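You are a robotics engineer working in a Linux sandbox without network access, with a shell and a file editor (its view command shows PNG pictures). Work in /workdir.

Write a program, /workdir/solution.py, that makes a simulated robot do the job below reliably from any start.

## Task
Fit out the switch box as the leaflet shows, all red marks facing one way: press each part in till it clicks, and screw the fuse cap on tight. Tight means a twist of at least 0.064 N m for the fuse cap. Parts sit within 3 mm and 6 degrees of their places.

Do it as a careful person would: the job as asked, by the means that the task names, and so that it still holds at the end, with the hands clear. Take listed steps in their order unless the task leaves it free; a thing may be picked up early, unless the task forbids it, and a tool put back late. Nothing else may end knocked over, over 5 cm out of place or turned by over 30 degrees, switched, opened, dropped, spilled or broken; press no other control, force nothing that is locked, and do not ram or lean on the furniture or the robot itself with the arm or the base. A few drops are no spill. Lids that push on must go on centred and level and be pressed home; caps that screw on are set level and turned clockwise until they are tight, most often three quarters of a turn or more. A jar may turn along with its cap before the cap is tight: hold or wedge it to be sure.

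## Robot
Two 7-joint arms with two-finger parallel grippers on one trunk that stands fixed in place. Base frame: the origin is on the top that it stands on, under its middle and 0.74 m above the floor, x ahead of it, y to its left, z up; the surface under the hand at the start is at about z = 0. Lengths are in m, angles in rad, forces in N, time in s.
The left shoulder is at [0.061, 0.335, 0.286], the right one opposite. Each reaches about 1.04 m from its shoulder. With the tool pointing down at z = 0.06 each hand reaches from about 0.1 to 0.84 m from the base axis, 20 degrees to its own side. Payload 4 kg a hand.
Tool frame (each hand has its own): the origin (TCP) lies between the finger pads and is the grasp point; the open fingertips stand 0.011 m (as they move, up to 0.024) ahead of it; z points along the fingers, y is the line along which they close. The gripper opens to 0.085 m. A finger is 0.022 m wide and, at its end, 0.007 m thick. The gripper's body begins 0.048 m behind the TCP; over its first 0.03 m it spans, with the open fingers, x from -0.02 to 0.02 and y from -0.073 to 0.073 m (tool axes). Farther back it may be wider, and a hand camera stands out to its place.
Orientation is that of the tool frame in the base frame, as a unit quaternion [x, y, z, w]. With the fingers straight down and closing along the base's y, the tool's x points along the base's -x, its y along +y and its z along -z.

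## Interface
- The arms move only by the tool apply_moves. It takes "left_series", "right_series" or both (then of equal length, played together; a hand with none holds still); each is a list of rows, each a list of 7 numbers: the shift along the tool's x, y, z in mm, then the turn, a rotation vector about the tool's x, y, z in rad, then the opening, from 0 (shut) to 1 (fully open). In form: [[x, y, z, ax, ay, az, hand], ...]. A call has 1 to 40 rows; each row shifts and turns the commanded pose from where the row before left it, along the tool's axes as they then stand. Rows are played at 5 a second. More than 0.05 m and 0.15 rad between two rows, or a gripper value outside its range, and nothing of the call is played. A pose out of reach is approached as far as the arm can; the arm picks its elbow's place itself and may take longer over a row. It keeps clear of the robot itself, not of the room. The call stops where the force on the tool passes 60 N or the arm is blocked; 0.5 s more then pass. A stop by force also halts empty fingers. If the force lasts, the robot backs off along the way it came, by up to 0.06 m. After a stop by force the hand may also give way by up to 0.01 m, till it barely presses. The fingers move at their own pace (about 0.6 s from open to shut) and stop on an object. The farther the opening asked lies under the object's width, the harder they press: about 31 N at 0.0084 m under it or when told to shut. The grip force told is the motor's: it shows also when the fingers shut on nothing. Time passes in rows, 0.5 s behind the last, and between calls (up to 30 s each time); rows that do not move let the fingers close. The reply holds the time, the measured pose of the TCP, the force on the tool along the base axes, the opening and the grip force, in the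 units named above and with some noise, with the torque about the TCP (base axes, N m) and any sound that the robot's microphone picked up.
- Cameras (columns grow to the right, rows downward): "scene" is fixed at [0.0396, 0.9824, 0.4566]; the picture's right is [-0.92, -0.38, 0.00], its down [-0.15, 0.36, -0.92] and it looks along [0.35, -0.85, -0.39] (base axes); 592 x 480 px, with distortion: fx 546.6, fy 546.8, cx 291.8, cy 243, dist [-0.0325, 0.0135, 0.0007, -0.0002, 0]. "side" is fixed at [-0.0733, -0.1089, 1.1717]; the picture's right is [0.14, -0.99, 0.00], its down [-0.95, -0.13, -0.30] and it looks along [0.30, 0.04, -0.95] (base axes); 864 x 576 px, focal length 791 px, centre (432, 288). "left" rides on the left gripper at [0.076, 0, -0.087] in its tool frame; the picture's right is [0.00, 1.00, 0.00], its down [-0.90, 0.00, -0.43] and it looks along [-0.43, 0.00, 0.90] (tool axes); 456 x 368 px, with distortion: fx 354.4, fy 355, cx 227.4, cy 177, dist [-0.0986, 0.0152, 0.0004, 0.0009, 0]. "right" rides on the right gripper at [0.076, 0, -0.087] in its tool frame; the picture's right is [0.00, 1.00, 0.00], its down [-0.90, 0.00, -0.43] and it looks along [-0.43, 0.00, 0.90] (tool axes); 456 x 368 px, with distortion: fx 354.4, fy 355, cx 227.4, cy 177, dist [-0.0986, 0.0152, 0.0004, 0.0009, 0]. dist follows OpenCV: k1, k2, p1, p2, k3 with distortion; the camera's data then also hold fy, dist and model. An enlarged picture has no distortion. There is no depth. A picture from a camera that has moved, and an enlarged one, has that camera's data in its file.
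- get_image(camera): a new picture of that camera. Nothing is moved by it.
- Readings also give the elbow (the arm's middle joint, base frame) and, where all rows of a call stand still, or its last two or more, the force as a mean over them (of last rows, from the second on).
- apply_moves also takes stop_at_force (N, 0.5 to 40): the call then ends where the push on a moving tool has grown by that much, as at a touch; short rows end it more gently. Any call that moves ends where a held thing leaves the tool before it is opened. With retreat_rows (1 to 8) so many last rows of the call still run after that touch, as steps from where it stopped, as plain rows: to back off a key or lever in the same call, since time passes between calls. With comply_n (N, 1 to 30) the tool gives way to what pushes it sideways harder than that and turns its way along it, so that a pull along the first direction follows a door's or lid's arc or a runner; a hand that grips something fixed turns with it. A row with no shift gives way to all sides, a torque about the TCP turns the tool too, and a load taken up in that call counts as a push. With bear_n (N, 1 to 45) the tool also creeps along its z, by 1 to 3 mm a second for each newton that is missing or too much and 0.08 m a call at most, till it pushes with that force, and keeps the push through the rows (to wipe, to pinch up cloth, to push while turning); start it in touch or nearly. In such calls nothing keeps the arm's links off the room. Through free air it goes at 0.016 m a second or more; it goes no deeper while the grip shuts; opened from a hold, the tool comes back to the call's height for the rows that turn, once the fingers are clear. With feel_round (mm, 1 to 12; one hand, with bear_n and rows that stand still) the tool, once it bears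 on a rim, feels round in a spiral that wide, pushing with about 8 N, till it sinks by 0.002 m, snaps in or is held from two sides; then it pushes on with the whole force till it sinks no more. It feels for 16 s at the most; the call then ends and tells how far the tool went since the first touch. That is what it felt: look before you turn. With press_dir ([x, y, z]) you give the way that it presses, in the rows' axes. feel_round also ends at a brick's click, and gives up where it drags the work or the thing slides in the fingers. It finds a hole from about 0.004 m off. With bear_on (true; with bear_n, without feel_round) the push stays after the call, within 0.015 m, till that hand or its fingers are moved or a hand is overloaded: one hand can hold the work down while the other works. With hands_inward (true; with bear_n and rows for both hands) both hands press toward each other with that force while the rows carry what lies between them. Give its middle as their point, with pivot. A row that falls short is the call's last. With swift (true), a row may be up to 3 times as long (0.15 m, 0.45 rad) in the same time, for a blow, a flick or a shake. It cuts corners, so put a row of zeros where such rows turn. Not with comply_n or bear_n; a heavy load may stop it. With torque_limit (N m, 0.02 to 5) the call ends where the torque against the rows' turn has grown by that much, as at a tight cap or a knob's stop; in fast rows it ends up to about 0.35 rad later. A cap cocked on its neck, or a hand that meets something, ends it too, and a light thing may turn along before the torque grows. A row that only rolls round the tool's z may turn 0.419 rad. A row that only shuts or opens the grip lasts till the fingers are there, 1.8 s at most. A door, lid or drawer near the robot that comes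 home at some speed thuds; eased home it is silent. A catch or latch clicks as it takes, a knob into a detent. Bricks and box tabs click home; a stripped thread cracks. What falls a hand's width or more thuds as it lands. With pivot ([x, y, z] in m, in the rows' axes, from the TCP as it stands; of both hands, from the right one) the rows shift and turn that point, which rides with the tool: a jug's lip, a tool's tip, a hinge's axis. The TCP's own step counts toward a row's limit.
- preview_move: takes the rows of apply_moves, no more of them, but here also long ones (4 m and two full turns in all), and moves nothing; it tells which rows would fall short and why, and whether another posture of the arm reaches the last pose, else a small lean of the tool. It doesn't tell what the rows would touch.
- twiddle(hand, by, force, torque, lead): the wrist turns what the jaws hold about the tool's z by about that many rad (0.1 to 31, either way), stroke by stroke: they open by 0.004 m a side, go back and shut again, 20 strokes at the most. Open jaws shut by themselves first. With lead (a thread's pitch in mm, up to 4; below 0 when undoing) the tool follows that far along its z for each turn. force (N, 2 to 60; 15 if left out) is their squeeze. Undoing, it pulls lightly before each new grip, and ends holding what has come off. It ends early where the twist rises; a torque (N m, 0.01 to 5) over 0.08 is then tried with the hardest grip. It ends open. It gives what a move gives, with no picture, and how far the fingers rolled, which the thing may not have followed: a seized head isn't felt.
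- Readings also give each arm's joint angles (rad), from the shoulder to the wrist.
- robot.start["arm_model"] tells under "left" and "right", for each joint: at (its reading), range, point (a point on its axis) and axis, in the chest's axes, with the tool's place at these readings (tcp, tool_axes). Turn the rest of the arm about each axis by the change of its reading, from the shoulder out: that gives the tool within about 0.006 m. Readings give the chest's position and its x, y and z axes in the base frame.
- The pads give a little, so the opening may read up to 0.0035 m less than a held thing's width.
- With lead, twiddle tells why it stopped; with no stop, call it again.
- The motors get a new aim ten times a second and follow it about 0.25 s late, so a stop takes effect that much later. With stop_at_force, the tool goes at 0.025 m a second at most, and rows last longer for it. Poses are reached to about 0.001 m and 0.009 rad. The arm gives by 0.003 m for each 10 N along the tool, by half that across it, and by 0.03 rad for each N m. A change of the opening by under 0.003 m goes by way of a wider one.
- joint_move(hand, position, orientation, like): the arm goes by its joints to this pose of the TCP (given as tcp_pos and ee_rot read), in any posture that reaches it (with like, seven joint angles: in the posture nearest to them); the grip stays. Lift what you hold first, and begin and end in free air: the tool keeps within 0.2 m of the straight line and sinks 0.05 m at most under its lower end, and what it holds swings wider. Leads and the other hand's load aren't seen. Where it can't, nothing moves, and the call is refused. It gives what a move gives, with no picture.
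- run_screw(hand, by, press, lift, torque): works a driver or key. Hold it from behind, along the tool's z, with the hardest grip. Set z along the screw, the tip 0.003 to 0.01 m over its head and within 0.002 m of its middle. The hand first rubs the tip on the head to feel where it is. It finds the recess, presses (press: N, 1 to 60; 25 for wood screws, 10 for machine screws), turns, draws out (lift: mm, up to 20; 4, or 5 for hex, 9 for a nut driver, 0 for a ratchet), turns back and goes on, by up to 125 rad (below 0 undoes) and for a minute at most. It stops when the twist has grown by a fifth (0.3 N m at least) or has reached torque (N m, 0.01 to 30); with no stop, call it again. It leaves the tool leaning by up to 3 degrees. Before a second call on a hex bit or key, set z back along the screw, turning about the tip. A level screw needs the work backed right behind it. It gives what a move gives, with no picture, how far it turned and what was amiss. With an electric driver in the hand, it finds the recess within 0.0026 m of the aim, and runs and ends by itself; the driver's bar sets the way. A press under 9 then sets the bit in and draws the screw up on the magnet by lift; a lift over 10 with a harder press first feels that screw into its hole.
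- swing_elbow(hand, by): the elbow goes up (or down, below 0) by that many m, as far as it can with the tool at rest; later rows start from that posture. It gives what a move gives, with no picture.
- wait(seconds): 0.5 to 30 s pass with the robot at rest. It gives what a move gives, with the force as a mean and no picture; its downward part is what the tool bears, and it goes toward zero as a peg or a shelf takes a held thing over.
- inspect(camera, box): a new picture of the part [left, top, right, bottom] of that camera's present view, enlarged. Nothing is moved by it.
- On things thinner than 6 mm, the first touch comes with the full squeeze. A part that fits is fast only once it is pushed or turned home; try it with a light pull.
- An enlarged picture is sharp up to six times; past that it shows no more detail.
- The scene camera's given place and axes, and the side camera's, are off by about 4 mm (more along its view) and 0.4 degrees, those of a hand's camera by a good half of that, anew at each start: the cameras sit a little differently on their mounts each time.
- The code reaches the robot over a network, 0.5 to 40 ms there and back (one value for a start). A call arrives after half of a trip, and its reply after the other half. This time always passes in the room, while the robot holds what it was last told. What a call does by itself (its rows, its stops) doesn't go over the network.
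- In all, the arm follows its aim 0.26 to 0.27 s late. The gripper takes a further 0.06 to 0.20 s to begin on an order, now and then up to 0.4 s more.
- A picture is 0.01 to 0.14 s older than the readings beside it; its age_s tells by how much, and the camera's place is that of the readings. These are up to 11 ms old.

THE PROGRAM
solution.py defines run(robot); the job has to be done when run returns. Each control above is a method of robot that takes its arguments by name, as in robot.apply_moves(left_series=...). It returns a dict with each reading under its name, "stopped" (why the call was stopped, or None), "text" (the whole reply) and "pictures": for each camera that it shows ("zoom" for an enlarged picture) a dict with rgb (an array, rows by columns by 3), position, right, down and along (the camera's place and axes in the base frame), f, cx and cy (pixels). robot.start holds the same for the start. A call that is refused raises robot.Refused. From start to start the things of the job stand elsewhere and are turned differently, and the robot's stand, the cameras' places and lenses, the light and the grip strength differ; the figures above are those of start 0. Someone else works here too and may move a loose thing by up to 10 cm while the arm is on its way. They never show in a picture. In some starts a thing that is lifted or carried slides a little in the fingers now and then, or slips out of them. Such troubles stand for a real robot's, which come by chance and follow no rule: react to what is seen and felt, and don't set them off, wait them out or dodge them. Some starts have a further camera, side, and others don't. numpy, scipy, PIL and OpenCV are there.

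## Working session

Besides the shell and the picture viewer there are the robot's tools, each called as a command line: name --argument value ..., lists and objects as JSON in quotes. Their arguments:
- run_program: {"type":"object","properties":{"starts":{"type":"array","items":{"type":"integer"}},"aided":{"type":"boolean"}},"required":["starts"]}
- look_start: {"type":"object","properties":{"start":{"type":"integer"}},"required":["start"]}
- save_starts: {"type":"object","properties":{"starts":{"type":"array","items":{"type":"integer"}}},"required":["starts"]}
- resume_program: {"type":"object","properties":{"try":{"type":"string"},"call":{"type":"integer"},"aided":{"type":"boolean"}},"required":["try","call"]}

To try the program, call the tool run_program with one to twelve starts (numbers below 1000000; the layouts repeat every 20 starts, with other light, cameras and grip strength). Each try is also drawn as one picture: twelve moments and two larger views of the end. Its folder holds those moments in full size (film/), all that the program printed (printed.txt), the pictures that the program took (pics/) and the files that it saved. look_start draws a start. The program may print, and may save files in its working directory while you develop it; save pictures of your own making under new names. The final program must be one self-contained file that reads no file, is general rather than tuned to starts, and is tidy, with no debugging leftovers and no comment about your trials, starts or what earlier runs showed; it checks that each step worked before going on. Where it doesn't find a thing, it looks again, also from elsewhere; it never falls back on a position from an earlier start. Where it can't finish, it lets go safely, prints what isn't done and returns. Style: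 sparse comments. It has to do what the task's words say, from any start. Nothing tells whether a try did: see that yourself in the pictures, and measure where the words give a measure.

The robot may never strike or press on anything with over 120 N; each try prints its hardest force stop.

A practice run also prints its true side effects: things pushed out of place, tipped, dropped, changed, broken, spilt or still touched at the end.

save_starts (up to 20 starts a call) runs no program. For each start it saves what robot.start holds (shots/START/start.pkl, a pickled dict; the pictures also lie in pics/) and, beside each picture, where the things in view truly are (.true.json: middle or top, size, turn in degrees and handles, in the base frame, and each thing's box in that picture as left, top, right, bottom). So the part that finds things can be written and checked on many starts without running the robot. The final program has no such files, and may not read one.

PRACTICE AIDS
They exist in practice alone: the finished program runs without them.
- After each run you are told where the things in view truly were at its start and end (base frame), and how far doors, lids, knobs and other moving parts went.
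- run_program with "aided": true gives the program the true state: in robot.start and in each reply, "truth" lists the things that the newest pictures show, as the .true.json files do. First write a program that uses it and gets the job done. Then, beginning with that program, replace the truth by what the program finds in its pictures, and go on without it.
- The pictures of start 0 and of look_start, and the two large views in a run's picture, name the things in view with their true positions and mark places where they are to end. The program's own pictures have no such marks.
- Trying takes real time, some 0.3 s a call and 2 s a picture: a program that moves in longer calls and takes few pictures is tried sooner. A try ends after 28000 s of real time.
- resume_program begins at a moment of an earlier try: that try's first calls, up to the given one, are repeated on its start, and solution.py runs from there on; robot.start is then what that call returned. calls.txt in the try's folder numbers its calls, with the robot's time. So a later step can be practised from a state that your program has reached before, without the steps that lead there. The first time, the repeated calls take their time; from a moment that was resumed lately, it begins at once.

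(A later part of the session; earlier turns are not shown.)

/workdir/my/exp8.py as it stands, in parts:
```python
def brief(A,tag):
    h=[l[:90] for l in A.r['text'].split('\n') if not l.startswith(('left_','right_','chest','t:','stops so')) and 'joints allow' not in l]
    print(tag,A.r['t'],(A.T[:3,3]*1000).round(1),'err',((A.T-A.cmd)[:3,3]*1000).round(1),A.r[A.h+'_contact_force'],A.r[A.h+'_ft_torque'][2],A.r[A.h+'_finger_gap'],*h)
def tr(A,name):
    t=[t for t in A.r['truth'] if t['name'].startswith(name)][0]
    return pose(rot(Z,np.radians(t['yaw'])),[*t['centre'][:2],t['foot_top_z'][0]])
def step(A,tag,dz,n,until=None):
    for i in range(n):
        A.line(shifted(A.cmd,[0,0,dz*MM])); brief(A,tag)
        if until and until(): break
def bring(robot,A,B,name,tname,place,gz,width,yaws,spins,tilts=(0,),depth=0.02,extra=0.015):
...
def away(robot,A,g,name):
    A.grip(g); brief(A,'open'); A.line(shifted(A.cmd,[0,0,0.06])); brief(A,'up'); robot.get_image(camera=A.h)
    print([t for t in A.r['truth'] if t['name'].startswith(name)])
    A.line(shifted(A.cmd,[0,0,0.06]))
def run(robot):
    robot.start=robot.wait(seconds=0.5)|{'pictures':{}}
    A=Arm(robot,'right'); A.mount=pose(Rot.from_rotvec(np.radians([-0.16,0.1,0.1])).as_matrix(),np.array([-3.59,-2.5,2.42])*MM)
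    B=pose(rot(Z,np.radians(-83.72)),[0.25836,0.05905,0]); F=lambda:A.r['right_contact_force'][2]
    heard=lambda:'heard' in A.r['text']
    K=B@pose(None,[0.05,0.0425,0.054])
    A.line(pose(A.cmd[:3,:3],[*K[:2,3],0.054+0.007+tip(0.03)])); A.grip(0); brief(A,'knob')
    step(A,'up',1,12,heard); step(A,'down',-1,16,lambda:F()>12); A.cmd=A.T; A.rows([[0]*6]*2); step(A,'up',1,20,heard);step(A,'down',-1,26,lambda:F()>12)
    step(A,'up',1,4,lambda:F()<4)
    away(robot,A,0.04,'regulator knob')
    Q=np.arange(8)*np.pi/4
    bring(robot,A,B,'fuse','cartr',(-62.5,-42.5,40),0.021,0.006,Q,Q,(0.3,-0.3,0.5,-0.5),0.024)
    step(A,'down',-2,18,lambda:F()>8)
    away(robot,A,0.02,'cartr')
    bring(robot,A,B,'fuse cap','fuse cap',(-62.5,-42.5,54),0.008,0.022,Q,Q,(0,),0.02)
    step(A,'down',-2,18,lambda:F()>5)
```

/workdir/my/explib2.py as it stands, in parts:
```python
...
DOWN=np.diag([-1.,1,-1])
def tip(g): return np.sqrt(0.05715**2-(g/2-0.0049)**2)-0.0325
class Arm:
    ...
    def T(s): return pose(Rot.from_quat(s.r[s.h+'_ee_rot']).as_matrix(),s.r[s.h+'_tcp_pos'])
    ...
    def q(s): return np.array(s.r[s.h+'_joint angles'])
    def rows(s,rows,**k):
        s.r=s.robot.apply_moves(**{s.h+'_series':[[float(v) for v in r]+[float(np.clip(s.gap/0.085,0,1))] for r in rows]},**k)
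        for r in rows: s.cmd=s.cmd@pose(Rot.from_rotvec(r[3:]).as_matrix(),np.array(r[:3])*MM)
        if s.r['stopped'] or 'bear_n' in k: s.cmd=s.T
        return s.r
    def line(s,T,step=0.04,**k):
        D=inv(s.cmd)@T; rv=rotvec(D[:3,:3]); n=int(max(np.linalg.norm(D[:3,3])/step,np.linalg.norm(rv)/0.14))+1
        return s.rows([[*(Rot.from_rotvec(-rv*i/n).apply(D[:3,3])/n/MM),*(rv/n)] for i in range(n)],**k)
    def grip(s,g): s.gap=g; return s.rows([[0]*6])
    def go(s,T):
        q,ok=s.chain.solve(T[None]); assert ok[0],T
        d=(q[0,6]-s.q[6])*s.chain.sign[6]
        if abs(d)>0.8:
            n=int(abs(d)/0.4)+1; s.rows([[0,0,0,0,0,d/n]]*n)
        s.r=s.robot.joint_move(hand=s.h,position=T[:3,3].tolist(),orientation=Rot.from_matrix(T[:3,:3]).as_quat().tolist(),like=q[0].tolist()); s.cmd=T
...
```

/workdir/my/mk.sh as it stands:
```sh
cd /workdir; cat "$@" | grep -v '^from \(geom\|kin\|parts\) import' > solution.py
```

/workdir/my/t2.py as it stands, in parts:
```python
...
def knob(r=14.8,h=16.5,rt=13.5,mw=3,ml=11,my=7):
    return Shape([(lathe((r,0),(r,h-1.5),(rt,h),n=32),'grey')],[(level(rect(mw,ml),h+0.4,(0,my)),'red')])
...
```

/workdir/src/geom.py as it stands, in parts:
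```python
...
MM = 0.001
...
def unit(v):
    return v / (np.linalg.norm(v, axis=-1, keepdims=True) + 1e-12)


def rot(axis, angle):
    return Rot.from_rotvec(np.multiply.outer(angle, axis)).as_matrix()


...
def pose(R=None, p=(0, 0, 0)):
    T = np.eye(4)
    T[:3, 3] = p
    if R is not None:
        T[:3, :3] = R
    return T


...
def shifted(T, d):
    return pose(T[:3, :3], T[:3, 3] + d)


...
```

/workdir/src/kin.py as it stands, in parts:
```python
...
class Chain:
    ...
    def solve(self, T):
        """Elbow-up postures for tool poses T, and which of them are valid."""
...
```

```bash
cd /workdir && cut -c1-190 runs/012_start9/printed.txt | sed 's/np.float64//g; s/array//g' | head -90
```

```text
knob 341.8 [305.7  17.   84. ] err [-0.4  3.  -0.8] [-3.2, -0.2, 1.5] -0.01 0.03
up 342.6 [305.7  17.   84. ] err [-0.4  3.  -1.8] [-2.4, -0.1, 0.8] -0.02 0.03
up 343.3 [305.7  16.9  84. ] err [-0.4  2.9 -2.8] [-2.5, 1.3, -2.5] -0.03 0.03
up 344.1 [305.7  16.9  84. ] err [-0.4  2.9 -3.8] [-1.3, 2.4, -4.0] -0.07 0.03
up 344.8 [306.5  16.6  86.8] err [ 0.4  2.6 -2. ] [-3.4, 0.4, -0.9] -0.03 0.03 heard: pop
down 345.6 [306.5  16.7  87. ] err [ 0.4  2.7 -0.8] [-2.0, -0.4, -0.2] -0.01 0.03
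down 346.3 [306.2  16.4  85.9] err [ 0.1  2.4 -0.9] [-1.9, 0.9, -0.3] -0.01 0.03
down 347.1 [306.4  16.5  85.1] err [ 0.3  2.5 -0.7] [-3.1, -0.5, -0.4] -0.02 0.03
down 347.8 [306.3  16.6  85. ] err [0.2 2.6 0.2] [-2.7, 0.1, 2.2] -0.02 0.03
down 348.6 [306.2  16.6  83.9] err [0.1 2.6 0.1] [-1.9, -0.6, 2.5] -0.01 0.03
down 349.4 [306.2  16.6  83.9] err [0.1 2.6 1.1] [-2.0, -1.1, 4.7] -0.04 0.03
down 350.1 [306.2  16.6  83.9] err [0.1 2.6 2.1] [-1.7, -1.8, 8.1] -0.03 0.03
down 350.9 [306.2  16.6  83.9] err [0.1 2.6 3.1] [-2.0, -1.9, 9.8] 0.03 0.03
down 351.6 [306.2  16.7  83.9] err [0.1 2.7 4.1] [-2.5, -1.8, 11.9] -0.02 0.03
down 352.4 [306.2  16.7  83.9] err [0.1 2.7 5.1] [-3.5, -3.0, 13.1] 0.03 0.03
up 354.1 [306.3  16.8  83.9] err [ 0.1  0.1 -1. ] [-4.4, -2.0, 12.8] -0.04 0.03
up 354.9 [306.3  16.8  83.9] err [ 0.1  0.1 -2. ] [-4.6, -1.0, 9.2] -0.04 0.03
up 355.6 [306.2  16.8  83.9] err [-0.   0.1 -3. ] [-2.0, -0.6, 4.4] 0.01 0.03
up 356.4 [306.2  16.8  83.9] err [-0.   0.1 -4. ] [-1.3, -0.3, 5.3] -0.05 0.03
up 357.1 [306.2  16.8  83.9] err [-0.   0.1 -5. ] [-1.5, -0.2, 3.6] -0.04 0.03
up 357.9 [306.2  16.8  83.9] err [-0.   0.1 -6. ] [0.0, -0.1, 0.4] 0.0 0.03
up 358.6 [306.3  17.   85.3] err [ 0.1  0.3 -5.6] [-0.1, 0.2, 1.1] -0.01 0.03
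up 359.4 [306.2  17.   86.1] err [-0.   0.3 -5.8] [-0.8, -0.5, -0.2] 0.02 0.03
up 360.1 [306.2  16.9  87.1] err [-0.   0.2 -5.8] [-0.2, -0.2, -0.7] 0.02 0.03
up 360.9 [306.5  16.9  87.8] err [ 0.3  0.2 -6.1] [-1.5, -0.3, -0.5] 0.01 0.03
up 361.7 [306.2  17.   88.2] err [-0.   0.3 -6.7] [-1.0, 0.2, -0.9] -0.02 0.03
up 362.4 [306.3  17.2  89.5] err [ 0.1  0.5 -6.4] [-0.9, 0.6, -0.5] -0.02 0.03
up 363.2 [306.3  16.3  90.3] err [ 0.1 -0.4 -6.6] [-1.5, 1.7, -0.7] -0.01 0.03
up 363.9 [306.3  15.9  91. ] err [ 0.1 -0.8 -6.9] [-1.9, 0.8, -1.4] -0.01 0.03
up 364.7 [306.3  15.9  91.1] err [ 0.1 -0.8 -7.8] [-1.3, 2.1, -1.5] -0.01 0.03
up 365.4 [306.5  16.1  93.3] err [ 0.3 -0.6 -6.6] [-0.9, 1.3, -0.8] -0.03 0.03
up 366.2 [306.5  15.9  93.7] err [ 0.3 -0.8 -7.2] [-0.2, 0.1, -0.7] 0.02 0.03
up 367.0 [306.5  16.   95.9] err [ 0.3 -0.7 -6. ] [-2.4, -0.3, -1.4] 0.0 0.03
up 367.7 [306.6  16.1  96.3] err [ 0.4 -0.6 -6.6] [-3.1, -1.3, -0.9] -0.02 0.03
up 368.5 [306.5  16.1  98.5] err [ 0.3 -0.6 -5.4] [-1.2, -0.6, -1.7] -0.05 0.03
down 369.2 [306.5  16.3  97.4] err [ 0.3 -0.4 -5.5] [-1.0, 0.3, 0.2] -0.03 0.03
down 370.0 [306.5  15.8  95.8] err [ 0.3 -0.9 -6.1] [-0.8, -0.6, -0.2] 0.0 0.03
down 370.8 [306.6  16.   94.3] err [ 0.4 -0.7 -6.6] [-1.4, -0.3, 0.5] -0.01 0.03
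down 371.5 [306.5  15.9  94.2] err [ 0.3 -0.8 -5.7] [-0.7, -0.4, -0.7] -0.02 0.03
down 372.3 [306.3  15.9  93.1] err [ 0.1 -0.8 -5.8] [-0.7, 0.9, -0.9] -0.01 0.03
down 373.0 [306.1  16.6  91.4] err [-0.1 -0.1 -6.5] [0.3, 0.7, -0.5] 0.0 0.03
down 373.8 [306.1  16.6  90. ] err [-0.1 -0.1 -6.9] [0.3, -0.3, -0.6] -0.05 0.03
down 374.5 [306.3  16.7  90. ] err [ 0.1 -0.  -5.9] [-0.8, -0.7, 0.2] 0.0 0.03
down 375.3 [306.1  16.9  88.9] err [-0.1  0.2 -6. ] [-1.0, -0.7, -0.6] -0.01 0.03
down 376.1 [306.4  17.   87.6] err [ 0.2  0.3 -6.3] [-0.7, 0.4, 0.0] 0.03 0.03
down 376.8 [306.4  16.9  86.5] err [ 0.2  0.2 -6.4] [-0.5, -0.3, -0.9] -0.01 0.03
down 377.6 [306.1  17.2  85.3] err [-0.1  0.5 -6.6] [1.5, -1.8, 0.7] -0.03 0.03
down 378.3 [306.1  17.2  85.1] err [-0.1  0.5 -5.8] [0.1, -0.7, 2.0] 0.01 0.03
down 379.1 [306.   17.2  83.9] err [-0.2  0.5 -6. ] [-1.1, -0.4, 3.7] -0.01 0.03
down 379.9 [306.   17.2  83.9] err [-0.2  0.5 -5. ] [0.4, -1.0, 3.5] 0.01 0.03
down 380.6 [306.   17.2  83.9] err [-0.2  0.5 -4. ] [-0.5, -0.3, 6.9] -0.01 0.03
down 381.4 [306.   17.2  83.9] err [-0.2  0.5 -3. ] [-1.4, -0.6, 6.6] 0.0 0.03
down 382.1 [306.   17.3  83.9] err [-0.2  0.6 -2. ] [-1.5, -2.1, 8.6] -0.03 0.03
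down 382.9 [306.   17.3  83.9] err [-0.2  0.6 -1. ] [-1.5, -3.8, 12.2] -0.03 0.03
up 383.6 [306.1  17.3  83.9] err [-0.1  0.6 -2. ] [-1.7, -1.2, 9.5] -0.04 0.03
up 384.4 [306.1  17.3  83.9] err [-0.1  0.6 -3. ] [-1.0, -0.5, 6.6] -0.03 0.03
up 385.2 [306.1  17.3  83.9] err [-0.1  0.6 -4. ] [-1.4, -0.3, 5.2] -0.04 0.03
up 385.9 [306.1  16.9  83.9] err [-0.1  0.2 -5. ] [-2.0, 1.9, 2.1] -0.05 0.03
open 387.1 [306.3  16.1  83. ] err [ 0.1 -0.6 -5.9] [-0.2, 0.0, 0.3] 0.03 0.0395
up 388.0 [305.3  16.8 142.6] err [-0.9  0.1 -6.3] [0.2, -0.6, 0.2] 0.03 0.0395
[{'name': 'regulator knob', 'centre': [0.306, 0.014, 0.063], 'size': [0.03, 0.03, 0.017], 'yaw': -81.0, 'tilt': 0, 'foot_top_z': [0.054, 0.071]}]
Traceback (most recent call last):
  File "solution.py", line 474, in run
    bring(robot,A,B,'fuse','cartr',(-62.5,-42.5,40),0.021,0.006,Q,Q,(0.3,-0.3,0.5,-0.5),0.024)
    ~~~~~^^^^^^^^^^^^^^^^^^^^^^^^^^^^^^^^^^^^^^^^^^^^^^^^^^^^^^^^^^^^^^^^^^^^^^^^^^^^^^^^^^^^^
  File "solution.py", line 440, in bring
    S=SHAPES[name]; P=tr(A,tname); goal=B@pose(None,np.(place)*MM)
                      ~~^^^^^^^^^
  File "solution.py", line 433, in tr
    t=[t for t in A.r['truth'] if t['name'].startswith(name)][0]
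      ~~~~~~~~~~~~~~~~~~~~~~~~~~~~~~~~~~~~~~~~~~~~~~~~~~~~~~~^^^
IndexError: list index out of range
```

```bash
cd /workdir && python3 - <<'E'
s=open('my/exp8.py').read()
s=s[:s.index('def run')]+'''def run(robot):
    robot.start=robot.wait(seconds=0.5)|{'pictures':{}}
    A=Arm(robot,'right'); A.mount=pose(Rot.from_rotvec(np.radians([-0.16,0.1,0.1])).as_matrix(),np.array([-3.59,-2.5,2.42])*MM)
    B=pose(rot(Z,np.radians(-83.72)),[0.25836,0.05905,0]); F=lambda:A.r['right_contact_force'][2]
    heard=lambda:'heard' in A.r['text']
    def sync(): robot.get_image(camera='scene'); A.r=robot.wait(seconds=0.5)
    K=B@pose(None,[0.05,0.0425,0.054]); sync(); print(tr(A,'regulator knob')[:3,3])
    A.go(shifted(A.cmd,[0,0,0.01])); brief(A,'go')
    A.line(pose(A.cmd[:3,:3],[*K[:2,3],0.054+0.007+tip(0.03)])); brief(A,'at'); A.grip(0); brief(A,'knob')
    def pull():
        worst=0; z0=A.T[2,3]
        for i in range(14):
            A.rows([[0,0,-1,0,0,0]]+[[0]*6]*2); worst=min(worst,F())
            if heard() or A.T[2,3]>z0+0.003: break
        brief(A,'pulled %.1f'%worst)
    pull()
    for dy in (0,0.05,-0.1,-0.06,-0.1,0.21):
        A.rows([[0,0,-2,0,0,dy]])
        for n in (5,12,22):
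            A.rows([[0]*6]*6,bear_n=n); brief(A,'bear %d'%n)
            if heard(): break
        A.rows([[0]*6]*4,comply_n=1); brief(A,'relax'); print([t['yaw'] for t in A.r['truth'] if 'knob' in t['name']])
        pull()
    A.rows([[0]*6]*6,bear_n=15); brief(A,'bear'); A.rows([[0]*6]*4,comply_n=1)
    away(robot,A,0.04,'regulator knob'); A.go(shifted(A.T,[0.05,-0.1,0.05])); sync()
    Q=np.arange(8)*np.pi/4
    bring(robot,A,B,'fuse','cartr',(-62.5,-42.5,40),0.021,0.006,Q,Q,(0.3,-0.3,0.5,-0.5),0.024)
    step(A,'down',-2,18,lambda:F()>8)
    away(robot,A,0.02,'cartr'); sync()
    bring(robot,A,B,'fuse cap','fuse cap',(-62.5,-42.5,54),0.008,0.022,Q,Q,(0,),0.02)
    step(A,'down',-2,18,lambda:F()>5)
'''
s=s.replace("t=[t for t in A.r['truth'] if t['name'].startswith(name)][0]","t=[t for t in A.r['truth']+[dict(name='cartridge fuse',centre=[0.276,-0.335],yaw=-90,foot_top_z=[0.004]),dict(name='fuse cap',centre=[0.414,-0.084],yaw=-96,foot_top_z=[0.0])] if t['name'].startswith(name)][0]")
open('my/exp8.py','w').write(s)
E
bash my/mk.sh src/geom.py src/kin.py src/parts.py my/explib2.py my/exp8.py
```

```text
(no output)
```

resume_program --try "010_start9" --call 254 --aided true

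```text
start 9: the program crashed; ended at 412 s after 59 calls; force stops 0; side effects: sb knob is still touched; picture: runs/013_start9/film.png
truly, at the start (base frame, m): cartridge fuse middle [0.276, -0.335, 0.02], turned -90.0 degrees; switch box middle [0.266, 0.061, 0.021], turned -84.0 degrees; pilot lamp module middle [0.437, 0.136, 0.017], turned -156.0 degrees; narrow switch module middle [0.251, 0.479, 0.021], turned 91.0 degrees; three-pin socket module middle [0.435, 0.318, 0.019], turned 120.0 degrees; fan regulator module middle [0.389, 0.423, 0.025], turned -89.0 degrees; fuse holder module middle [0.465, -0.015, 0.018], turned 113.0 degrees; narrow switch module middle [0.23, 0.407, 0.021], turned 177.0 degrees; two-pin socket module middle [0.454, 0.43, 0.019], turned -169.0 degrees; wide switch module middle [0.31, 0.26, 0.021], turned -96.0 degrees; trim frame middle [0.386, -0.23, 0.016], turned -90.0 degrees; trim frame middle [0.471, -0.23, 0.016], turned -90.0 degrees; regulator knob middle [0.447, -0.467, 0.009], turned -141.0 degrees; fuse cap middle [0.414, -0.084, 0.01], turned -96.0 degrees; three-pin adaptor middle [0.574, -0.317, 0.024], turned 156.0 degrees; plug-in night lamp middle [0.301, -0.386, 0.035], turned 85.0 degrees
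truly, at the end (base frame, m): cartridge fuse middle [0.276, -0.335, 0.02], turned -90.0 degrees; switch box middle [0.267, 0.06, 0.021], turned -84.0 degrees; pilot lamp module middle [0.294, 0.126, 0.041], turned -83.0 degrees; narrow switch module middle [0.251, 0.479, 0.021], turned 91.0 degrees; three-pin socket module middle [0.301, 0.064, 0.039], turned -84.0 degrees; fan regulator module middle [0.305, 0.014, 0.048], turned -84.0 degrees; fuse holder module middle [0.211, 0.117, 0.042], turned -84.0 degrees; narrow switch module middle [0.23, 0.407, 0.021], turned 177.0 degrees; two-pin socket module middle [0.217, 0.055, 0.039], turned -84.0 degrees; wide switch module middle [0.386, 0.282, 0.021], turned -98.0 degrees; trim frame middle [0.301, 0.064, 0.047], turned -84.0 degrees; trim frame middle [0.217, 0.056, 0.047], turned -84.0 degrees; regulator knob middle [0.306, 0.013, 0.066], turned -68.0 degrees; fuse cap middle [0.414, -0.084, 0.01], turned -96.0 degrees; three-pin adaptor middle [0.574, -0.317, 0.024], turned 156.0 degrees; plug-in night lamp middle [0.301, -0.386, 0.035], turned 85.0 degrees
1.9, 0.6, 3.0] 0.0 0.0298
bear 12 368.1 [305.4  15.1  85. ] err [0. 0. 0.] [0.4, 1.0, 10.5] 0.01 0.0298
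bear 22 369.9 [305.5  15.2  84.7] err [0. 0. 0.] [-1.2, -2.1, 22.4] -0.01 0.0298
relax 371.3 [305.2  14.3  85.4] err [-0.3 -0.9  0.7] [2.4, 2.7, -0.8] -0.03 0.0298
[-83.0]
pulled -1.5 375.9 [305.5  14.1  89.9] err [-0.  -1.1  1.2] [0.4, 0.9, -0.8] 0.03 0.0298
bear 5 378.5 [305.4  14.6  85.6] err [0. 0. 0.] [1.4, 1.4, 5.4] -0.01 0.0298
bear 12 380.2 [305.3  14.9  85.1] err [0. 0. 0.] [0.0, -0.4, 10.7] -0.05 0.0298
bear 22 382.0 [305.6  15.1  84.6] err [0. 0. 0.] [-2.4, -2.3, 23.0] -0.02 0.0298
relax 383.4 [305.5  14.7  84.7] err [-0.1 -0.4  0.1] [2.4, 1.7, -0.4] -0.03 0.0298
[-78.0]
pulled -2.1 388.0 [305.   14.5  88.1] err [-0.6 -0.6 -0.5] [2.9, 2.7, -1.9] -0.03 0.0298
bear 5 390.5 [305.1  14.9  84.6] err [0. 0. 0.] [1.1, 0.4, 3.8] -0.02 0.0298
bear 12 392.2 [305.1  14.9  84.6] err [0. 0. 0.] [0.9, -1.2, 11.6] -0.02 0.0298
bear 22 394.0 [305.1  15.1  84.2] err [0. 0. 0.] [-2.1, -4.1, 22.9] -0.05 0.0298
relax 395.4 [305.1  14.7  84.4] err [ 0.  -0.4  0.2] [1.8, 1.9, -0.6] 0.0 0.0298
[-74.0]
pulled -2.4 400.0 [305.5  14.4  87.8] err [ 0.4 -0.7 -0.4] [1.8, 2.2, -2.4] -0.03 0.0298
bear 5 402.5 [305.3  14.5  84.9] err [0. 0. 0.] [0.0, 0.8, 4.2] -0.01 0.0298
bear 12 404.3 [305.1  14.8  84.2] err [0. 0. 0.] [-0.5, 0.2, 11.2] -0.02 0.0298
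bear 22 406.0 [305.2  14.8  84.1] err [0. 0. 0.] [-2.5, 0.5, 20.7] 0.01 0.0298
relax 407.4 [305.   14.7  84.3] err [-0.2 -0.1  0.2] [3.2, 2.5, 0.0] 0.02 0.0298
[-68.0]
pulled -2.1 412.0 [305.3  14.   87.7] err [ 0.1 -0.8 -0.4] [1.8, 3.3, -2.1] 0.01 0.0298
Traceback (most recent call last):
  File "solution.py", line 480, in run
    A.rows([[0,0,-2,0,0,dy]])
    ~~~~~~^^^^^^^^^^^^^^^^^^^
  File "solution.py", line 393, in rows
    s.r=s.robot.apply_moves(**{s.h+'_series':[[float(v) for v in r]+[float(np.clip(s.gap/0.085,0,1))] for r in rows]},**k)
        ~~~~~~~~~~~~~~~~~~~^^^^^^^^^^^^^^^^^^^^^^^^^^^^^^^^^^^^^^^^^^^^^^^^^^^^^^^^^^^^^^^^^^^^^^^^^^^^^^^^^^^^^^^^^^^^^^^
Refused: row 1 steps farther than a row can; nothing moved
```

```bash
cd /workdir && cut -c1-170 runs/013_start9/printed.txt | sed 's/np.float64//g; s/array//g' | head -60
```

```text
[0.31 0.01 0.05]
go 341.7 [306.8   9.9 202.6] err [ 0.1 -0.3 -0.2] [-0.3, 0.1, -0.2] -0.01 0.0401
at 342.8 [306.3  15.8  84.9] err [0.2 1.8 0.1] [0.5, 0.5, 0.0] 0.01 0.0401
knob 343.8 [306.1  15.8  85.2] err [0.  1.8 0.4] [-1.1, 1.5, 0.5] 0.03 0.0298 heard: pop
pulled -1.9 349.6 [306.5  14.9  89.6] err [ 0.4  0.9 -0.2] [0.1, 0.4, -1.9] -0.02 0.0298
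bear 5 352.1 [306.7  14.6  85.8] err [0. 0. 0.] [-2.4, 1.9, 4.4] -0.02 0.0298
bear 12 353.8 [306.6  15.   85.3] err [0. 0. 0.] [-3.2, 0.9, 11.5] 0.01 0.0298
bear 22 355.6 [306.6  15.1  85.1] err [0. 0. 0.] [-3.1, -3.2, 22.5] -0.01 0.0298
relax 356.9 [306.1  14.5  85.6] err [-0.5 -0.6  0.5] [0.7, 3.0, -0.7] -0.03 0.0298
[-81.0]
pulled -2.0 363.9 [305.5  14.2  90. ] err [-1.1 -0.9 -1.1] [2.5, 2.1, -1.3] -0.03 0.0298
bear 5 366.4 [305.5  14.4  86.1] err [0. 0. 0.] [1.9, 0.6, 3.0] 0.0 0.0298
bear 12 368.1 [305.4  15.1  85. ] err [0. 0. 0.] [0.4, 1.0, 10.5] 0.01 0.0298
bear 22 369.9 [305.5  15.2  84.7] err [0. 0. 0.] [-1.2, -2.1, 22.4] -0.01 0.0298
relax 371.3 [305.2  14.3  85.4] err [-0.3 -0.9  0.7] [2.4, 2.7, -0.8] -0.03 0.0298
[-83.0]
pulled -1.5 375.9 [305.5  14.1  89.9] err [-0.  -1.1  1.2] [0.4, 0.9, -0.8] 0.03 0.0298
bear 5 378.5 [305.4  14.6  85.6] err [0. 0. 0.] [1.4, 1.4, 5.4] -0.01 0.0298
bear 12 380.2 [305.3  14.9  85.1] err [0. 0. 0.] [0.0, -0.4, 10.7] -0.05 0.0298
bear 22 382.0 [305.6  15.1  84.6] err [0. 0. 0.] [-2.4, -2.3, 23.0] -0.02 0.0298
relax 383.4 [305.5  14.7  84.7] err [-0.1 -0.4  0.1] [2.4, 1.7, -0.4] -0.03 0.0298
[-78.0]
pulled -2.1 388.0 [305.   14.5  88.1] err [-0.6 -0.6 -0.5] [2.9, 2.7, -1.9] -0.03 0.0298
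bear 5 390.5 [305.1  14.9  84.6] err [0. 0. 0.] [1.1, 0.4, 3.8] -0.02 0.0298
bear 12 392.2 [305.1  14.9  84.6] err [0. 0. 0.] [0.9, -1.2, 11.6] -0.02 0.0298
bear 22 394.0 [305.1  15.1  84.2] err [0. 0. 0.] [-2.1, -4.1, 22.9] -0.05 0.0298
relax 395.4 [305.1  14.7  84.4] err [ 0.  -0.4  0.2] [1.8, 1.9, -0.6] 0.0 0.0298
[-74.0]
pulled -2.4 400.0 [305.5  14.4  87.8] err [ 0.4 -0.7 -0.4] [1.8, 2.2, -2.4] -0.03 0.0298
bear 5 402.5 [305.3  14.5  84.9] err [0. 0. 0.] [0.0, 0.8, 4.2] -0.01 0.0298
bear 12 404.3 [305.1  14.8  84.2] err [0. 0. 0.] [-0.5, 0.2, 11.2] -0.02 0.0298
bear 22 406.0 [305.2  14.8  84.1] err [0. 0. 0.] [-2.5, 0.5, 20.7] 0.01 0.0298
relax 407.4 [305.   14.7  84.3] err [-0.2 -0.1  0.2] [3.2, 2.5, 0.0] 0.02 0.0298
[-68.0]
pulled -2.1 412.0 [305.3  14.   87.7] err [ 0.1 -0.8 -0.4] [1.8, 3.3, -2.1] 0.01 0.0298
Traceback (most recent call last):
  File "solution.py", line 480, in run
    A.rows([[0,0,-2,0,0,dy]])
    ~~~~~~^^^^^^^^^^^^^^^^^^^
  File "solution.py", line 393, in rows
    s.r=s.robot.apply_moves(**{s.h+'_series':[[float(v) for v in r]+[float(np.clip(s.gap/0.085,0,1))] for r in rows]},**k)
        ~~~~~~~~~~~~~~~~~~~^^^^^^^^^^^^^^^^^^^^^^^^^^^^^^^^^^^^^^^^^^^^^^^^^^^^^^^^^^^^^^^^^^^^^^^^^^^^^^^^^^^^^^^^^^^^^^^
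Refused: row 1 steps farther than a row can; nothing moved
```

```bash
cd /workdir && awk '$2>83 && $2<88' runs/009_start9/calls.txt | tr '\n' ';'; python3 - <<'E'
s=open('my/exp8.py').read()
s=s[:s.index('def run')]+'''def run(robot):
    robot.start=robot.wait(seconds=0.5)|{'pictures':{}}
    A=Arm(robot,'left'); A.gap=0; Fv=lambda:np.array(A.r['left_contact_force']); F=lambda:Fv()[2]
    heard=lambda:'heard' in A.r['text']
    def push(tag,d,n,lim):
        log=[]; p0=A.T[:3,3].copy()
        for i in range(n):
            A.rows([[*d,0,0,0]]+[[0]*6]*2); dirn=A.T[:3,:3]@unit(np.array(d,float))
            log.append('%.1f:%.1f'%((A.T[:3,3]-p0)@dirn*1000,-Fv()@dirn))
            if heard() or -Fv()@dirn>lim: break
        print(tag,' '.join(log)); brief(A,'  ->')
    def relax(): A.rows([[0]*6]*4,comply_n=1); brief(A,'relax')
    brief(A,'start')
    push('pull',(0,0,-1),16,25); push('up',(0,0,-1),3,25); push('down',(0,0,0.5),24,20); relax()
    push('side x',(0.5,0,0),14,15); relax(); A.rows([[0]*6]*4,bear_n=10); brief(A,'bear'); relax()
    push('side y',(0,0.5,0),14,15); relax(); A.rows([[0]*6]*4,bear_n=10); brief(A,'bear'); relax()
    push('pull',(0,0,-1),16,25); push('down',(0,0,0.5),24,20); relax()
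    for i in range(3):
        A.grip(0.056); brief(A,'open'); A.rows([[0,(0.7,-1.5,0.8)[i],0,0,0,0]]); A.grip(0); brief(A,'shut')
    push('pull',(0,0,-1),16,25)
'''
open('my/exp9.py','w').write(s)
E
bash my/mk.sh src/geom.py src/kin.py src/parts.py my/explib2.py my/exp9.py
```

```text
58 83.6 s apply_moves;59 83.6 s inspect;60 83.7 s inspect;61 84.4 s apply_moves;62 86.0 s apply_moves;63 86.9 s apply_moves;64 87.9 s apply_moves;65 87.9 s inspect;
```

resume_program --try "009_start9" --call 62

```text
start 9: the program ran to its end; ended at 169 s after 70 calls; force stops 0; side effects: sb socket is still touched; picture: runs/014_start9/film.png
truly, at the start (base frame, m): cartridge fuse middle [0.276, -0.335, 0.02], turned -90.0 degrees; switch box middle [0.266, 0.061, 0.021], turned -84.0 degrees; pilot lamp module middle [0.437, 0.136, 0.017], turned -156.0 degrees; narrow switch module middle [0.251, 0.479, 0.021], turned 91.0 degrees; three-pin socket module middle [0.435, 0.318, 0.019], turned 120.0 degrees; fan regulator module middle [0.389, 0.423, 0.025], turned -89.0 degrees; fuse holder module middle [0.465, -0.015, 0.018], turned 113.0 degrees; narrow switch module middle [0.23, 0.407, 0.021], turned 177.0 degrees; two-pin socket module middle [0.454, 0.43, 0.019], turned -169.0 degrees; wide switch module middle [0.31, 0.26, 0.021], turned -96.0 degrees; trim frame middle [0.386, -0.23, 0.016], turned -90.0 degrees; trim frame middle [0.471, -0.23, 0.016], turned -90.0 degrees; regulator knob middle [0.447, -0.467, 0.009], turned -141.0 degrees; fuse cap middle [0.414, -0.084, 0.01], turned -96.0 degrees; three-pin adaptor middle [0.574, -0.317, 0.024], turned 156.0 degrees; plug-in night lamp middle [0.301, -0.386, 0.035], turned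 85.0 degrees
truly, at the end (base frame, m): cartridge fuse middle [0.276, -0.335, 0.02], turned -90.0 degrees; switch box middle [0.271, 0.065, 0.021], turned -84.0 degrees; pilot lamp module middle [0.299, 0.131, 0.041], turned -83.0 degrees; narrow switch module middle [0.251, 0.479, 0.021], turned 91.0 degrees; three-pin socket module middle [0.305, 0.069, 0.039], turned -84.0 degrees; fan regulator module middle [0.389, 0.423, 0.025], turned -89.0 degrees; fuse holder module middle [0.465, -0.015, 0.018], turned 113.0 degrees; narrow switch module middle [0.23, 0.407, 0.021], turned 177.0 degrees; two-pin socket module middle [0.454, 0.43, 0.019], turned -169.0 degrees; wide switch module middle [0.31, 0.26, 0.021], turned -96.0 degrees; trim frame middle [0.386, -0.23, 0.016], turned -90.0 degrees; trim frame middle [0.471, -0.23, 0.016], turned -90.0 degrees; regulator knob middle [0.447, -0.467, 0.009], turned -141.0 degrees; fuse cap middle [0.414, -0.084, 0.01], turned -96.0 degrees; three-pin adaptor middle [0.574, -0.317, 0.024], turned 156.0 degrees; plug-in night lamp middle [0.301, -0.386, 0.035], turned 85.0 degrees
start 86.3 [300.   65.3  65.3] err [0. 0. 0.] [-2.8, -1.4, -0.7] 0.01 0.0448
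pull -0.0:0.8 1.9:0.0
  -> 88.7 [300.8  65.5  67.2] err [ 0.8  0.2 -0.1] [-0.9, -0.7, 0.0] -0.01 0.0448 heard: pop
up 0.8:0.8 1.5:0.8 2.5:1.5
  -> 92.2 [300.7  65.6  69.7] err [ 0.7  0.3 -0.6] [-0.1, 1.0, -1.5] -0.01 0.0448
down -0.0:-0.9 -0.0:-1.4 1.3:-0.6 2.5:-0.9 3.0:-1.1 3.3:2.8 3.3:1.3 3.3:1.0 3.3:2.3 4.3:2.8
  -> 103.7 [300.2  65.4  65.4] err [0.2 0.1 0.1] [-1.9, 1.1, 2.8] 0.03 0.0448 heard: snap
relax 105.1 [300.2  65.4  65.4] err [0.2 0.1 0.1] [-2.5, -0.2, 4.0] -0.04 0.0448
side x 0.0:-0.2 0.0:1.4 0.0:2.4 0.0:3.3 0.1:5.8 0.1:5.6 0.1:4.9 0.2:6.7 0.5:7.8 0.5:6.3 1.9:6.5
  -> 117.8 [301.   67.4  65.3] err [ 1.5 -3.4  0. ] [-1.8, -6.7, 1.1] 0.12 0.0448 heard: pop
relax 119.2 [301.1  67.4  65.3] err [ 1.6 -3.4  0. ] [-1.2, -6.6, 1.1] 0.09 0.0448
bear 120.5 [301.1  67.3  65.3] err [0. 0. 0.] [-1.6, -4.7, 9.1] 0.05 0.0448 heard: snap
relax 121.9 [301.1  67.3  65.3] err [0. 0. 0.] [-1.6, -5.1, 9.2] 0.13 0.0448
side y 0.0:4.2 0.0:4.3 0.0:3.9 0.0:6.4 0.1:7.9 0.1:6.3 0.1:7.7 0.1:7.7 0.2:9.8 0.2:8.2 0.2:10.5 0.3:10.7 1.9:9.2 1.9:9.9
  -> 138.1 [302.9  68.6  65.1] err [-5.2  0.6 -0.2] [-9.2, -6.7, 8.0] 0.19 0.0452
relax 139.4 [302.9  68.6  65.1] err [-5.2  0.6 -0.2] [-8.1, -7.2, 8.4] 0.18 0.0452
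bear 140.8 [302.9  68.6  65.1] err [0. 0. 0.] [-9.7, -6.6, 7.8] 0.21 0.0452
relax 142.1 [302.9  68.6  65.1] err [0. 0. 0.] [-8.7, -6.4, 8.1] 0.17 0.0452
pull -0.0:-5.2 0.0:-2.8 0.0:-1.3 -0.1:1.4 1.1:1.6
  -> 147.9 [305.   70.5  66.2] err [ 2.   1.9 -3.9] [-4.7, -4.3, -1.5] 0.13 0.0452 heard: pop
down 0.0:0.7 0.1:1.0 0.1:0.1 0.2:2.5 1.2:2.4
  -> 153.7 [304.7  70.1  65. ] err [ 1.8  1.5 -2.6] [-4.4, -4.4, 2.5] 0.17 0.0452 heard: snap
relax 155.1 [304.7  70.1  65. ] err [ 1.8  1.5 -2.6] [-4.2, -5.1, 3.3] 0.12 0.0452
open 157.0 [304.7  70.1  65. ] err [ 1.8  1.5 -2.6] [-0.6, 0.1, -0.6] 0.02 0.0565
shut 159.4 [304.9  72.6  64. ] err [ 1.3  3.9 -3.6] [-4.6, 0.1, 0.5] 0.03 0.0453
open 161.3 [304.8  72.6  64. ] err [ 1.2  3.9 -3.6] [-0.6, 0.5, 0.0] 0.01 0.0563
shut 163.5 [304.5  71.8  64.4] err [ 2.4  3.3 -3.2] [-3.0, -1.9, 0.3] 0.04 0.0451
open 164.7 [305.5  72.   64.2] err [ 3.4  3.5 -3.4] [1.0, 0.5, 0.9] -0.03 0.0562
shut 167.1 [305.4  71.2  64. ] err [ 2.5  2.6 -3.6] [-3.6, -2.0, 3.3] 0.05 0.0451 heard: pop
pull 0.0:0.6 0.3:2.3
  -> 169.4 [305.2  71.6  64.3] err [ 2.2  3.  -5.3] [-3.4, -2.1, -2.3] 0.11 0.0451 heard: snap
```

```bash
cd /workdir && cut -c1-220 runs/014_start9/printed.txt | head -14
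```

```text
start 86.3 [300.   65.3  65.3] err [0. 0. 0.] [-2.8, -1.4, -0.7] 0.01 0.0448
pull -0.0:0.8 1.9:0.0
  -> 88.7 [300.8  65.5  67.2] err [ 0.8  0.2 -0.1] [-0.9, -0.7, 0.0] -0.01 0.0448 heard: pop
up 0.8:0.8 1.5:0.8 2.5:1.5
  -> 92.2 [300.7  65.6  69.7] err [ 0.7  0.3 -0.6] [-0.1, 1.0, -1.5] -0.01 0.0448
down -0.0:-0.9 -0.0:-1.4 1.3:-0.6 2.5:-0.9 3.0:-1.1 3.3:2.8 3.3:1.3 3.3:1.0 3.3:2.3 4.3:2.8
  -> 103.7 [300.2  65.4  65.4] err [0.2 0.1 0.1] [-1.9, 1.1, 2.8] 0.03 0.0448 heard: snap
relax 105.1 [300.2  65.4  65.4] err [0.2 0.1 0.1] [-2.5, -0.2, 4.0] -0.04 0.0448
side x 0.0:-0.2 0.0:1.4 0.0:2.4 0.0:3.3 0.1:5.8 0.1:5.6 0.1:4.9 0.2:6.7 0.5:7.8 0.5:6.3 1.9:6.5
  -> 117.8 [301.   67.4  65.3] err [ 1.5 -3.4  0. ] [-1.8, -6.7, 1.1] 0.12 0.0448 heard: pop
relax 119.2 [301.1  67.4  65.3] err [ 1.6 -3.4  0. ] [-1.2, -6.6, 1.1] 0.09 0.0448
bear 120.5 [301.1  67.3  65.3] err [0. 0. 0.] [-1.6, -4.7, 9.1] 0.05 0.0448 heard: snap
relax 121.9 [301.1  67.3  65.3] err [0. 0. 0.] [-1.6, -5.1, 9.2] 0.13 0.0448
side y 0.0:4.2 0.0:4.3 0.0:3.9 0.0:6.4 0.1:7.9 0.1:6.3 0.1:7.7 0.1:7.7 0.2:9.8 0.2:8.2 0.2:10.5 0.3:10.7 1.9:9.2 1.9:9.9
```

```bash
cd /workdir
python3 - <<'E'
s=open('my/exp8.py').read()
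a=s.index('    def pull():'); b=s.index('    Q=np.arange(8)')
s=s[:a]+'''    A.rows([[0,0,-2,0,0,0]]*3); brief(A,'up'); A.rows([[0,0,1,0,0,0]]*10); brief(A,'down'); A.rows([[0,0,-1,0,0,0]]*3); brief(A,'unload')
    A.grip(0.036); brief(A,'open')
    for i in range(12):
        A.rows([[0,0,1.5,0,0,0]]); brief(A,'press')
        if F()>15: break
    A.rows([[0,0,-10,0,0,0]]); brief(A,'up')
    away(robot,A,0.04,'regulator knob')
    T=B@pose(None,[0,0.0425,0.0455+tip(0.045)])@pose(DOWN); T2=T@pose(rot(Z,np.pi))
    T=T if abs(A.chain.solve(T[None])[0][0,6]-A.q[6])<abs(A.chain.solve(T2[None])[0][0,6]-A.q[6]) else T2
    A.go(shifted(A.T,[0.05,-0.1,0.05])); sync()
'''+s[b:]
open('my/exp8.py','w').write(s)
E
bash my/mk.sh src/geom.py src/kin.py src/parts.py my/explib2.py my/exp8.py
```

```text
(no output)
```

resume_program --try "010_start9" --call 254 --aided true

```text
start 9: the program ran to its end; ended at 409 s after 72 calls; force stops 0; side effects: sb fuse cap is still touched; picture: runs/015_start9/film.png
truly, at the start (base frame, m): cartridge fuse middle [0.276, -0.335, 0.02], turned -90.0 degrees; switch box middle [0.266, 0.061, 0.021], turned -84.0 degrees; pilot lamp module middle [0.437, 0.136, 0.017], turned -156.0 degrees; narrow switch module middle [0.251, 0.479, 0.021], turned 91.0 degrees; three-pin socket module middle [0.435, 0.318, 0.019], turned 120.0 degrees; fan regulator module middle [0.389, 0.423, 0.025], turned -89.0 degrees; fuse holder module middle [0.465, -0.015, 0.018], turned 113.0 degrees; narrow switch module middle [0.23, 0.407, 0.021], turned 177.0 degrees; two-pin socket module middle [0.454, 0.43, 0.019], turned -169.0 degrees; wide switch module middle [0.31, 0.26, 0.021], turned -96.0 degrees; trim frame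 middle [0.386, -0.23, 0.016], turned -90.0 degrees; trim frame middle [0.471, -0.23, 0.016], turned -90.0 degrees; regulator knob middle [0.447, -0.467, 0.009], turned -141.0 degrees; fuse cap middle [0.414, -0.084, 0.01], turned -96.0 degrees; three-pin adaptor middle [0.574, -0.317, 0.024], turned 156.0 degrees; plug-in night lamp middle [0.301, -0.386, 0.035], turned 85.0 degrees
truly, at the end (base frame, m): cartridge fuse middle [0.21, 0.117, 0.052], turned -69.0 degrees; switch box middle [0.266, 0.06, 0.021], turned -84.0 degrees; pilot lamp module middle [0.294, 0.126, 0.041], turned -83.0 degrees; narrow switch module middle [0.251, 0.479, 0.021], turned 91.0 degrees; three-pin socket module middle [0.3, 0.064, 0.039], turned -84.0 degrees; fan regulator module middle [0.306, 0.014, 0.045], turned -84.0 degrees; fuse holder module middle [0.21, 0.117, 0.042], turned -84.0 degrees; narrow switch module middle [0.23, 0.407, 0.021], turned 177.0 degrees; two-pin socket module middle [0.217, 0.055, 0.039], turned -84.0 degrees; wide switch module middle [0.386, 0.282, 0.021], turned -98.0 degrees; trim frame middle [0.3, 0.064, 0.047], turned -84.0 degrees; trim frame middle [0.216, 0.055, 0.047], turned -84.0 degrees; regulator knob middle [0.306, 0.014, 0.063], turned -81.0 degrees; fuse cap middle [0.21, 0.117, 0.068], turned -84.0 degrees; three-pin adaptor middle [0.574, -0.317, 0.024], turned 156.0 degrees; plug-in night lamp middle [0.301, -0.386, 0.035], turned 85.0 degrees
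] [-0.3, -0.4, -0.5] 0.0 0.0058
goal z 0.08821146175504885
down 381.7 [213.4 113.  110.1] err [-0.5 -0.8 -0.1] [0.1, 0.0, 0.1] 0.03 0.0058
down 382.4 [213.6 111.9 107.9] err [-0.3 -1.9 -0.3] [-0.2, -0.4, -0.7] 0.04 0.0058
down 383.2 [213.7 112.4 107.5] err [-0.2 -1.4  1.3] [0.0, -1.4, 4.0] 0.02 0.0058
down 384.0 [213.9 112.6 107.4] err [ 0.  -1.2  3.2] [-0.6, -1.9, 8.6] -0.02 0.0058
open 385.5 [213.9 112.5 107.4] err [ 0.  -1.3  3.2] [-0.6, -0.6, 0.0] -0.02 0.02
up 386.5 [213.4 114.1 163.9] err [-0.5  0.3 -0.3] [-0.6, -0.3, -0.2] -0.02 0.02
[{'name': 'cartridge fuse', 'centre': [0.21, 0.117, 0.052], 'size': [0.006, 0.006, 0.032], 'yaw': -71.0, 'tilt': 0, 'foot_top_z': [0.036, 0.068]}]
fuse cap tilt 0
go 391.4 [414.5 -84.1 152.8] err [ 0.5 -0.1  0.5] [-0.4, -0.3, -0.5] 0.04 0.02
pre 392.4 [414.3 -84.7 104.1] err [ 0.3 -0.7  1.8] [0.7, 0.1, 0.6] 0.02 0.0369
fuse cap (array([413.44, -84.24,  -0.01]), array([-95.85,  -0.  ,  -0.  ])) (np.float64(1.0), np.float64(116.99044572212838))
near 393.4 [411.7 -85.6  47.7] err [-1.7 -1.4  0.4] [-0.1, -0.1, 0.5] 0.01 0.0369
at 394.6 [411.8 -86.8  31.7] err [-1.6 -2.6 -0.6] [-0.2, -0.2, 0.7] 0.0 0.0369
grip 395.5 [411.9 -86.7  31.9] err [-1.5 -2.5 -0.4] [-0.3, 0.2, -0.3] 0.0 0.022
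lift 396.9 [412.6 -85.6 173.1] err [-0.8 -1.4  0.8] [-0.4, 0.4, -0.1] 0.02 0.022
go 399.4 [207.7 113.6 185.9] err [-0.6 -0.2 -0. ] [-0.6, -0.2, 0.2] -0.01 0.022
pre 400.4 [207.9 113.9 144.7] err [-0.4  0.1 -1.2] [0.1, 0.5, 0.2] -0.03 0.022
in hand (array([ 0.48, -2.17, -0.51]), array([ 0.01, -0.09, -0.2 ])) (np.float64(1.0), np.float64(118.93668501047742))
over 401.2 [210.3 116.6 104. ] err [-0.2  2.1 -2.4] [0.3, -0.4, 0.3] 0.0 0.022
goal z 0.08641197877034013
down 402.0 [210.2 116.5 102.6] err [-0.3  2.  -1.8] [0.2, -0.3, 0.6] -0.02 0.022
down 402.8 [210.8 115.3 101.5] err [ 0.3  0.8 -0.9] [0.0, -0.5, -0.5] -0.02 0.022
down 403.5 [210.5 115.2  99.3] err [-0.   0.7 -1.1] [0.3, 0.3, 0.8] 0.01 0.022
down 404.3 [209.6 115.   98.6] err [-0.9  0.5  0.2] [-0.8, 0.0, 0.0] 0.0 0.022
down 405.0 [209.8 115.1  95.9] err [-0.7  0.6 -0.5] [0.2, 0.2, 0.0] 0.0 0.022
down 405.8 [209.3 116.   93.7] err [-1.2  1.5 -0.7] [-0.3, 0.9, -0.3] -0.04 0.022
down 406.5 [210.7 115.6  91.6] err [ 0.2  1.1 -0.8] [0.4, -0.4, 1.2] -0.02 0.022
down 407.3 [210.3 114.7  89.3] err [-0.2  0.2 -1.1] [0.6, 0.4, 2.9] 0.02 0.022
down 408.1 [210.4 114.7  89.3] err [-0.1  0.2  0.9] [0.5, -2.6, 3.3] 0.0 0.022
down 408.8 [210.4 114.7  89.2] err [-0.1  0.2  2.8] [1.1, -2.9, 5.4] 0.03 0.022
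```

```bash
cd /workdir && cut -c1-170 runs/015_start9/printed.txt | sed 's/np.float64//g; s/array//g' | head -48
```

```text
[0.31 0.01 0.05]
go 341.7 [306.8   9.9 202.6] err [ 0.1 -0.3 -0.2] [-0.3, 0.1, -0.2] -0.01 0.0401
at 342.8 [306.3  16.   84.9] err [0.2 2.  0.1] [0.1, -0.5, -0.3] 0.0 0.0401
knob 343.8 [306.4  15.2  84.7] err [ 0.3  1.2 -0.1] [-0.4, 0.3, 0.5] -0.03 0.0302 heard: pop
up 344.9 [305.5  14.3  89.7] err [-0.6  0.3 -1.1] [-0.2, 1.2, 0.0] -0.05 0.0302
down 347.5 [306.3  14.1  84.7] err [0.2 0.1 3.9] [-0.4, 1.3, 7.8] -0.04 0.0302
unload 348.6 [306.2  14.1  84.7] err [0.1 0.1 0.9] [1.3, 2.4, 3.0] 0.01 0.0302
open 349.6 [305.1  13.6  83.6] err [-1.  -0.4 -0.2] [-0.2, -0.3, -0.2] -0.01 0.0355
press 350.4 [305.3  14.1  81.7] err [-0.8  0.1 -0.6] [0.1, 0.9, -0.4] 0.0 0.0355
press 351.1 [305.9  13.5  80.5] err [-0.2 -0.5 -0.3] [0.0, 0.0, -0.4] -0.05 0.0355
press 351.9 [305.9  13.   79.1] err [-0.2 -1.  -0.2] [-0.3, 0.5, 0.0] 0.03 0.0355
press 352.6 [306.2  13.3  78. ] err [ 0.2 -0.7  0.2] [0.6, 0.4, 1.2] 0.01 0.0355
press 353.4 [305.9  13.8  77.1] err [-0.1 -0.2  0.8] [0.5, 0.4, 0.6] -0.01 0.0355 heard: snap
press 354.1 [306.   13.7  77.1] err [-0.  -0.3  2.3] [-1.2, -0.1, 5.0] -0.01 0.0355
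press 354.9 [306.   13.7  77. ] err [-0.  -0.3  3.7] [-0.3, -2.9, 8.8] 0.04 0.0362
press 355.6 [306.1  13.7  77. ] err [ 0.1 -0.3  5.2] [-0.7, -2.6, 11.0] 0.02 0.0362
press 356.4 [306.2  13.7  76.9] err [ 0.2 -0.3  6.6] [-1.9, -3.1, 13.2] 0.03 0.0365
press 357.2 [306.2  13.7  76.9] err [ 0.2 -0.3  8.1] [0.3, -4.4, 17.7] 0.0 0.0365
up 357.9 [305.   13.2  79.1] err [-1.  -0.8  0.3] [-0.5, 0.5, -0.7] -0.02 0.0358
open 358.9 [305.   13.2  79. ] err [-1.  -0.8  0.2] [-0.7, -1.1, 1.2] 0.01 0.0397
up 359.8 [306.1  13.3 140.8] err [ 0.1 -0.7  2. ] [-0.4, -0.1, -0.4] 0.02 0.0397
[{'name': 'regulator knob', 'centre': [0.306, 0.014, 0.063], 'size': [0.03, 0.03, 0.017], 'yaw': -81.0, 'tilt': 0, 'foot_top_z': [0.054, 0.071]}]
fuse tilt 0.3
go 369.1 [ 296.  -354.8  169. ] err [ 0.2 -0.   0.4] [0.5, -0.2, -0.3] -0.01 0.0208
pre 370.1 [ 295.2 -355.3  118.8] err [-0.6 -0.5  0.2] [0.4, 0.0, 0.8] 0.01 0.0208
fuse (([ 275.05, -335.21,    4.  ]), ([-90.01,  -0.  ,   0.  ])) ((1.0), (28.87455928471875))
near 371.1 [ 282.4 -342.7   65.1] err [-0.9  0.8 -1. ] [-0.7, 0.1, 0.0] -0.02 0.0208
at 372.3 [ 279.  -339.    51.5] err [-1.2  1.4 -0.3] [0.8, -0.1, 0.3] -0.04 0.0208
grip 373.4 [ 279.4 -338.8   51.6] err [-0.8  1.6 -0.2] [0.6, 0.3, 0.2] 0.02 0.0058
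lift 374.8 [ 280.1 -344.   191.3] err [-0.1 -3.6 -0.5] [-1.2, 0.4, 0.7] 0.01 0.0058
go 379.2 [213.5 113.3 188. ] err [-0.5 -0.1  0.4] [0.3, -1.0, -0.2] -0.01 0.0058
pre 380.1 [213.1 113.7 147.4] err [-0.9  0.3 -0.2] [-0.6, -0.3, 0.0] -0.02 0.0058
in hand (([ 0.33,  0.23, -0.62]), ([-0.13,  0.02, -0.17])) ((1.0), (45.63561229473086))
over 380.9 [212.3 113.2 112.9] err [-1.6 -0.6  0.7] [-0.3, -0.4, -0.5] 0.0 0.0058
goal z 0.08821146175504885
down 381.7 [213.4 113.  110.1] err [-0.5 -0.8 -0.1] [0.1, 0.0, 0.1] 0.03 0.0058
down 382.4 [213.6 111.9 107.9] err [-0.3 -1.9 -0.3] [-0.2, -0.4, -0.7] 0.04 0.0058
down 383.2 [213.7 112.4 107.5] err [-0.2 -1.4  1.3] [0.0, -1.4, 4.0] 0.02 0.0058
down 384.0 [213.9 112.6 107.4] err [ 0.  -1.2  3.2] [-0.6, -1.9, 8.6] -0.02 0.0058
open 385.5 [213.9 112.5 107.4] err [ 0.  -1.3  3.2] [-0.6, -0.6, 0.0] -0.02 0.02
up 386.5 [213.4 114.1 163.9] err [-0.5  0.3 -0.3] [-0.6, -0.3, -0.2] -0.02 0.02
[{'name': 'cartridge fuse', 'centre': [0.21, 0.117, 0.052], 'size': [0.006, 0.006, 0.032], 'yaw': -71.0, 'tilt': 0, 'foot_top_z': [0.036, 0.068]}]
fuse cap tilt 0
go 391.4 [414.5 -84.1 152.8] err [ 0.5 -0.1  0.5] [-0.4, -0.3, -0.5] 0.04 0.02
pre 392.4 [414.3 -84.7 104.1] err [ 0.3 -0.7  1.8] [0.7, 0.1, 0.6] 0.02 0.0369
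fuse cap (([413.44, -84.24,  -0.01]), ([-95.85,  -0.  ,  -0.  ])) ((1.0), (116.99044572212838))
near 393.4 [411.7 -85.6  47.7] err [-1.7 -1.4  0.4] [-0.1, -0.1, 0.5] 0.01 0.0369
at 394.6 [411.8 -86.8  31.7] err [-1.6 -2.6 -0.6] [-0.2, -0.2, 0.7] 0.0 0.0369
```

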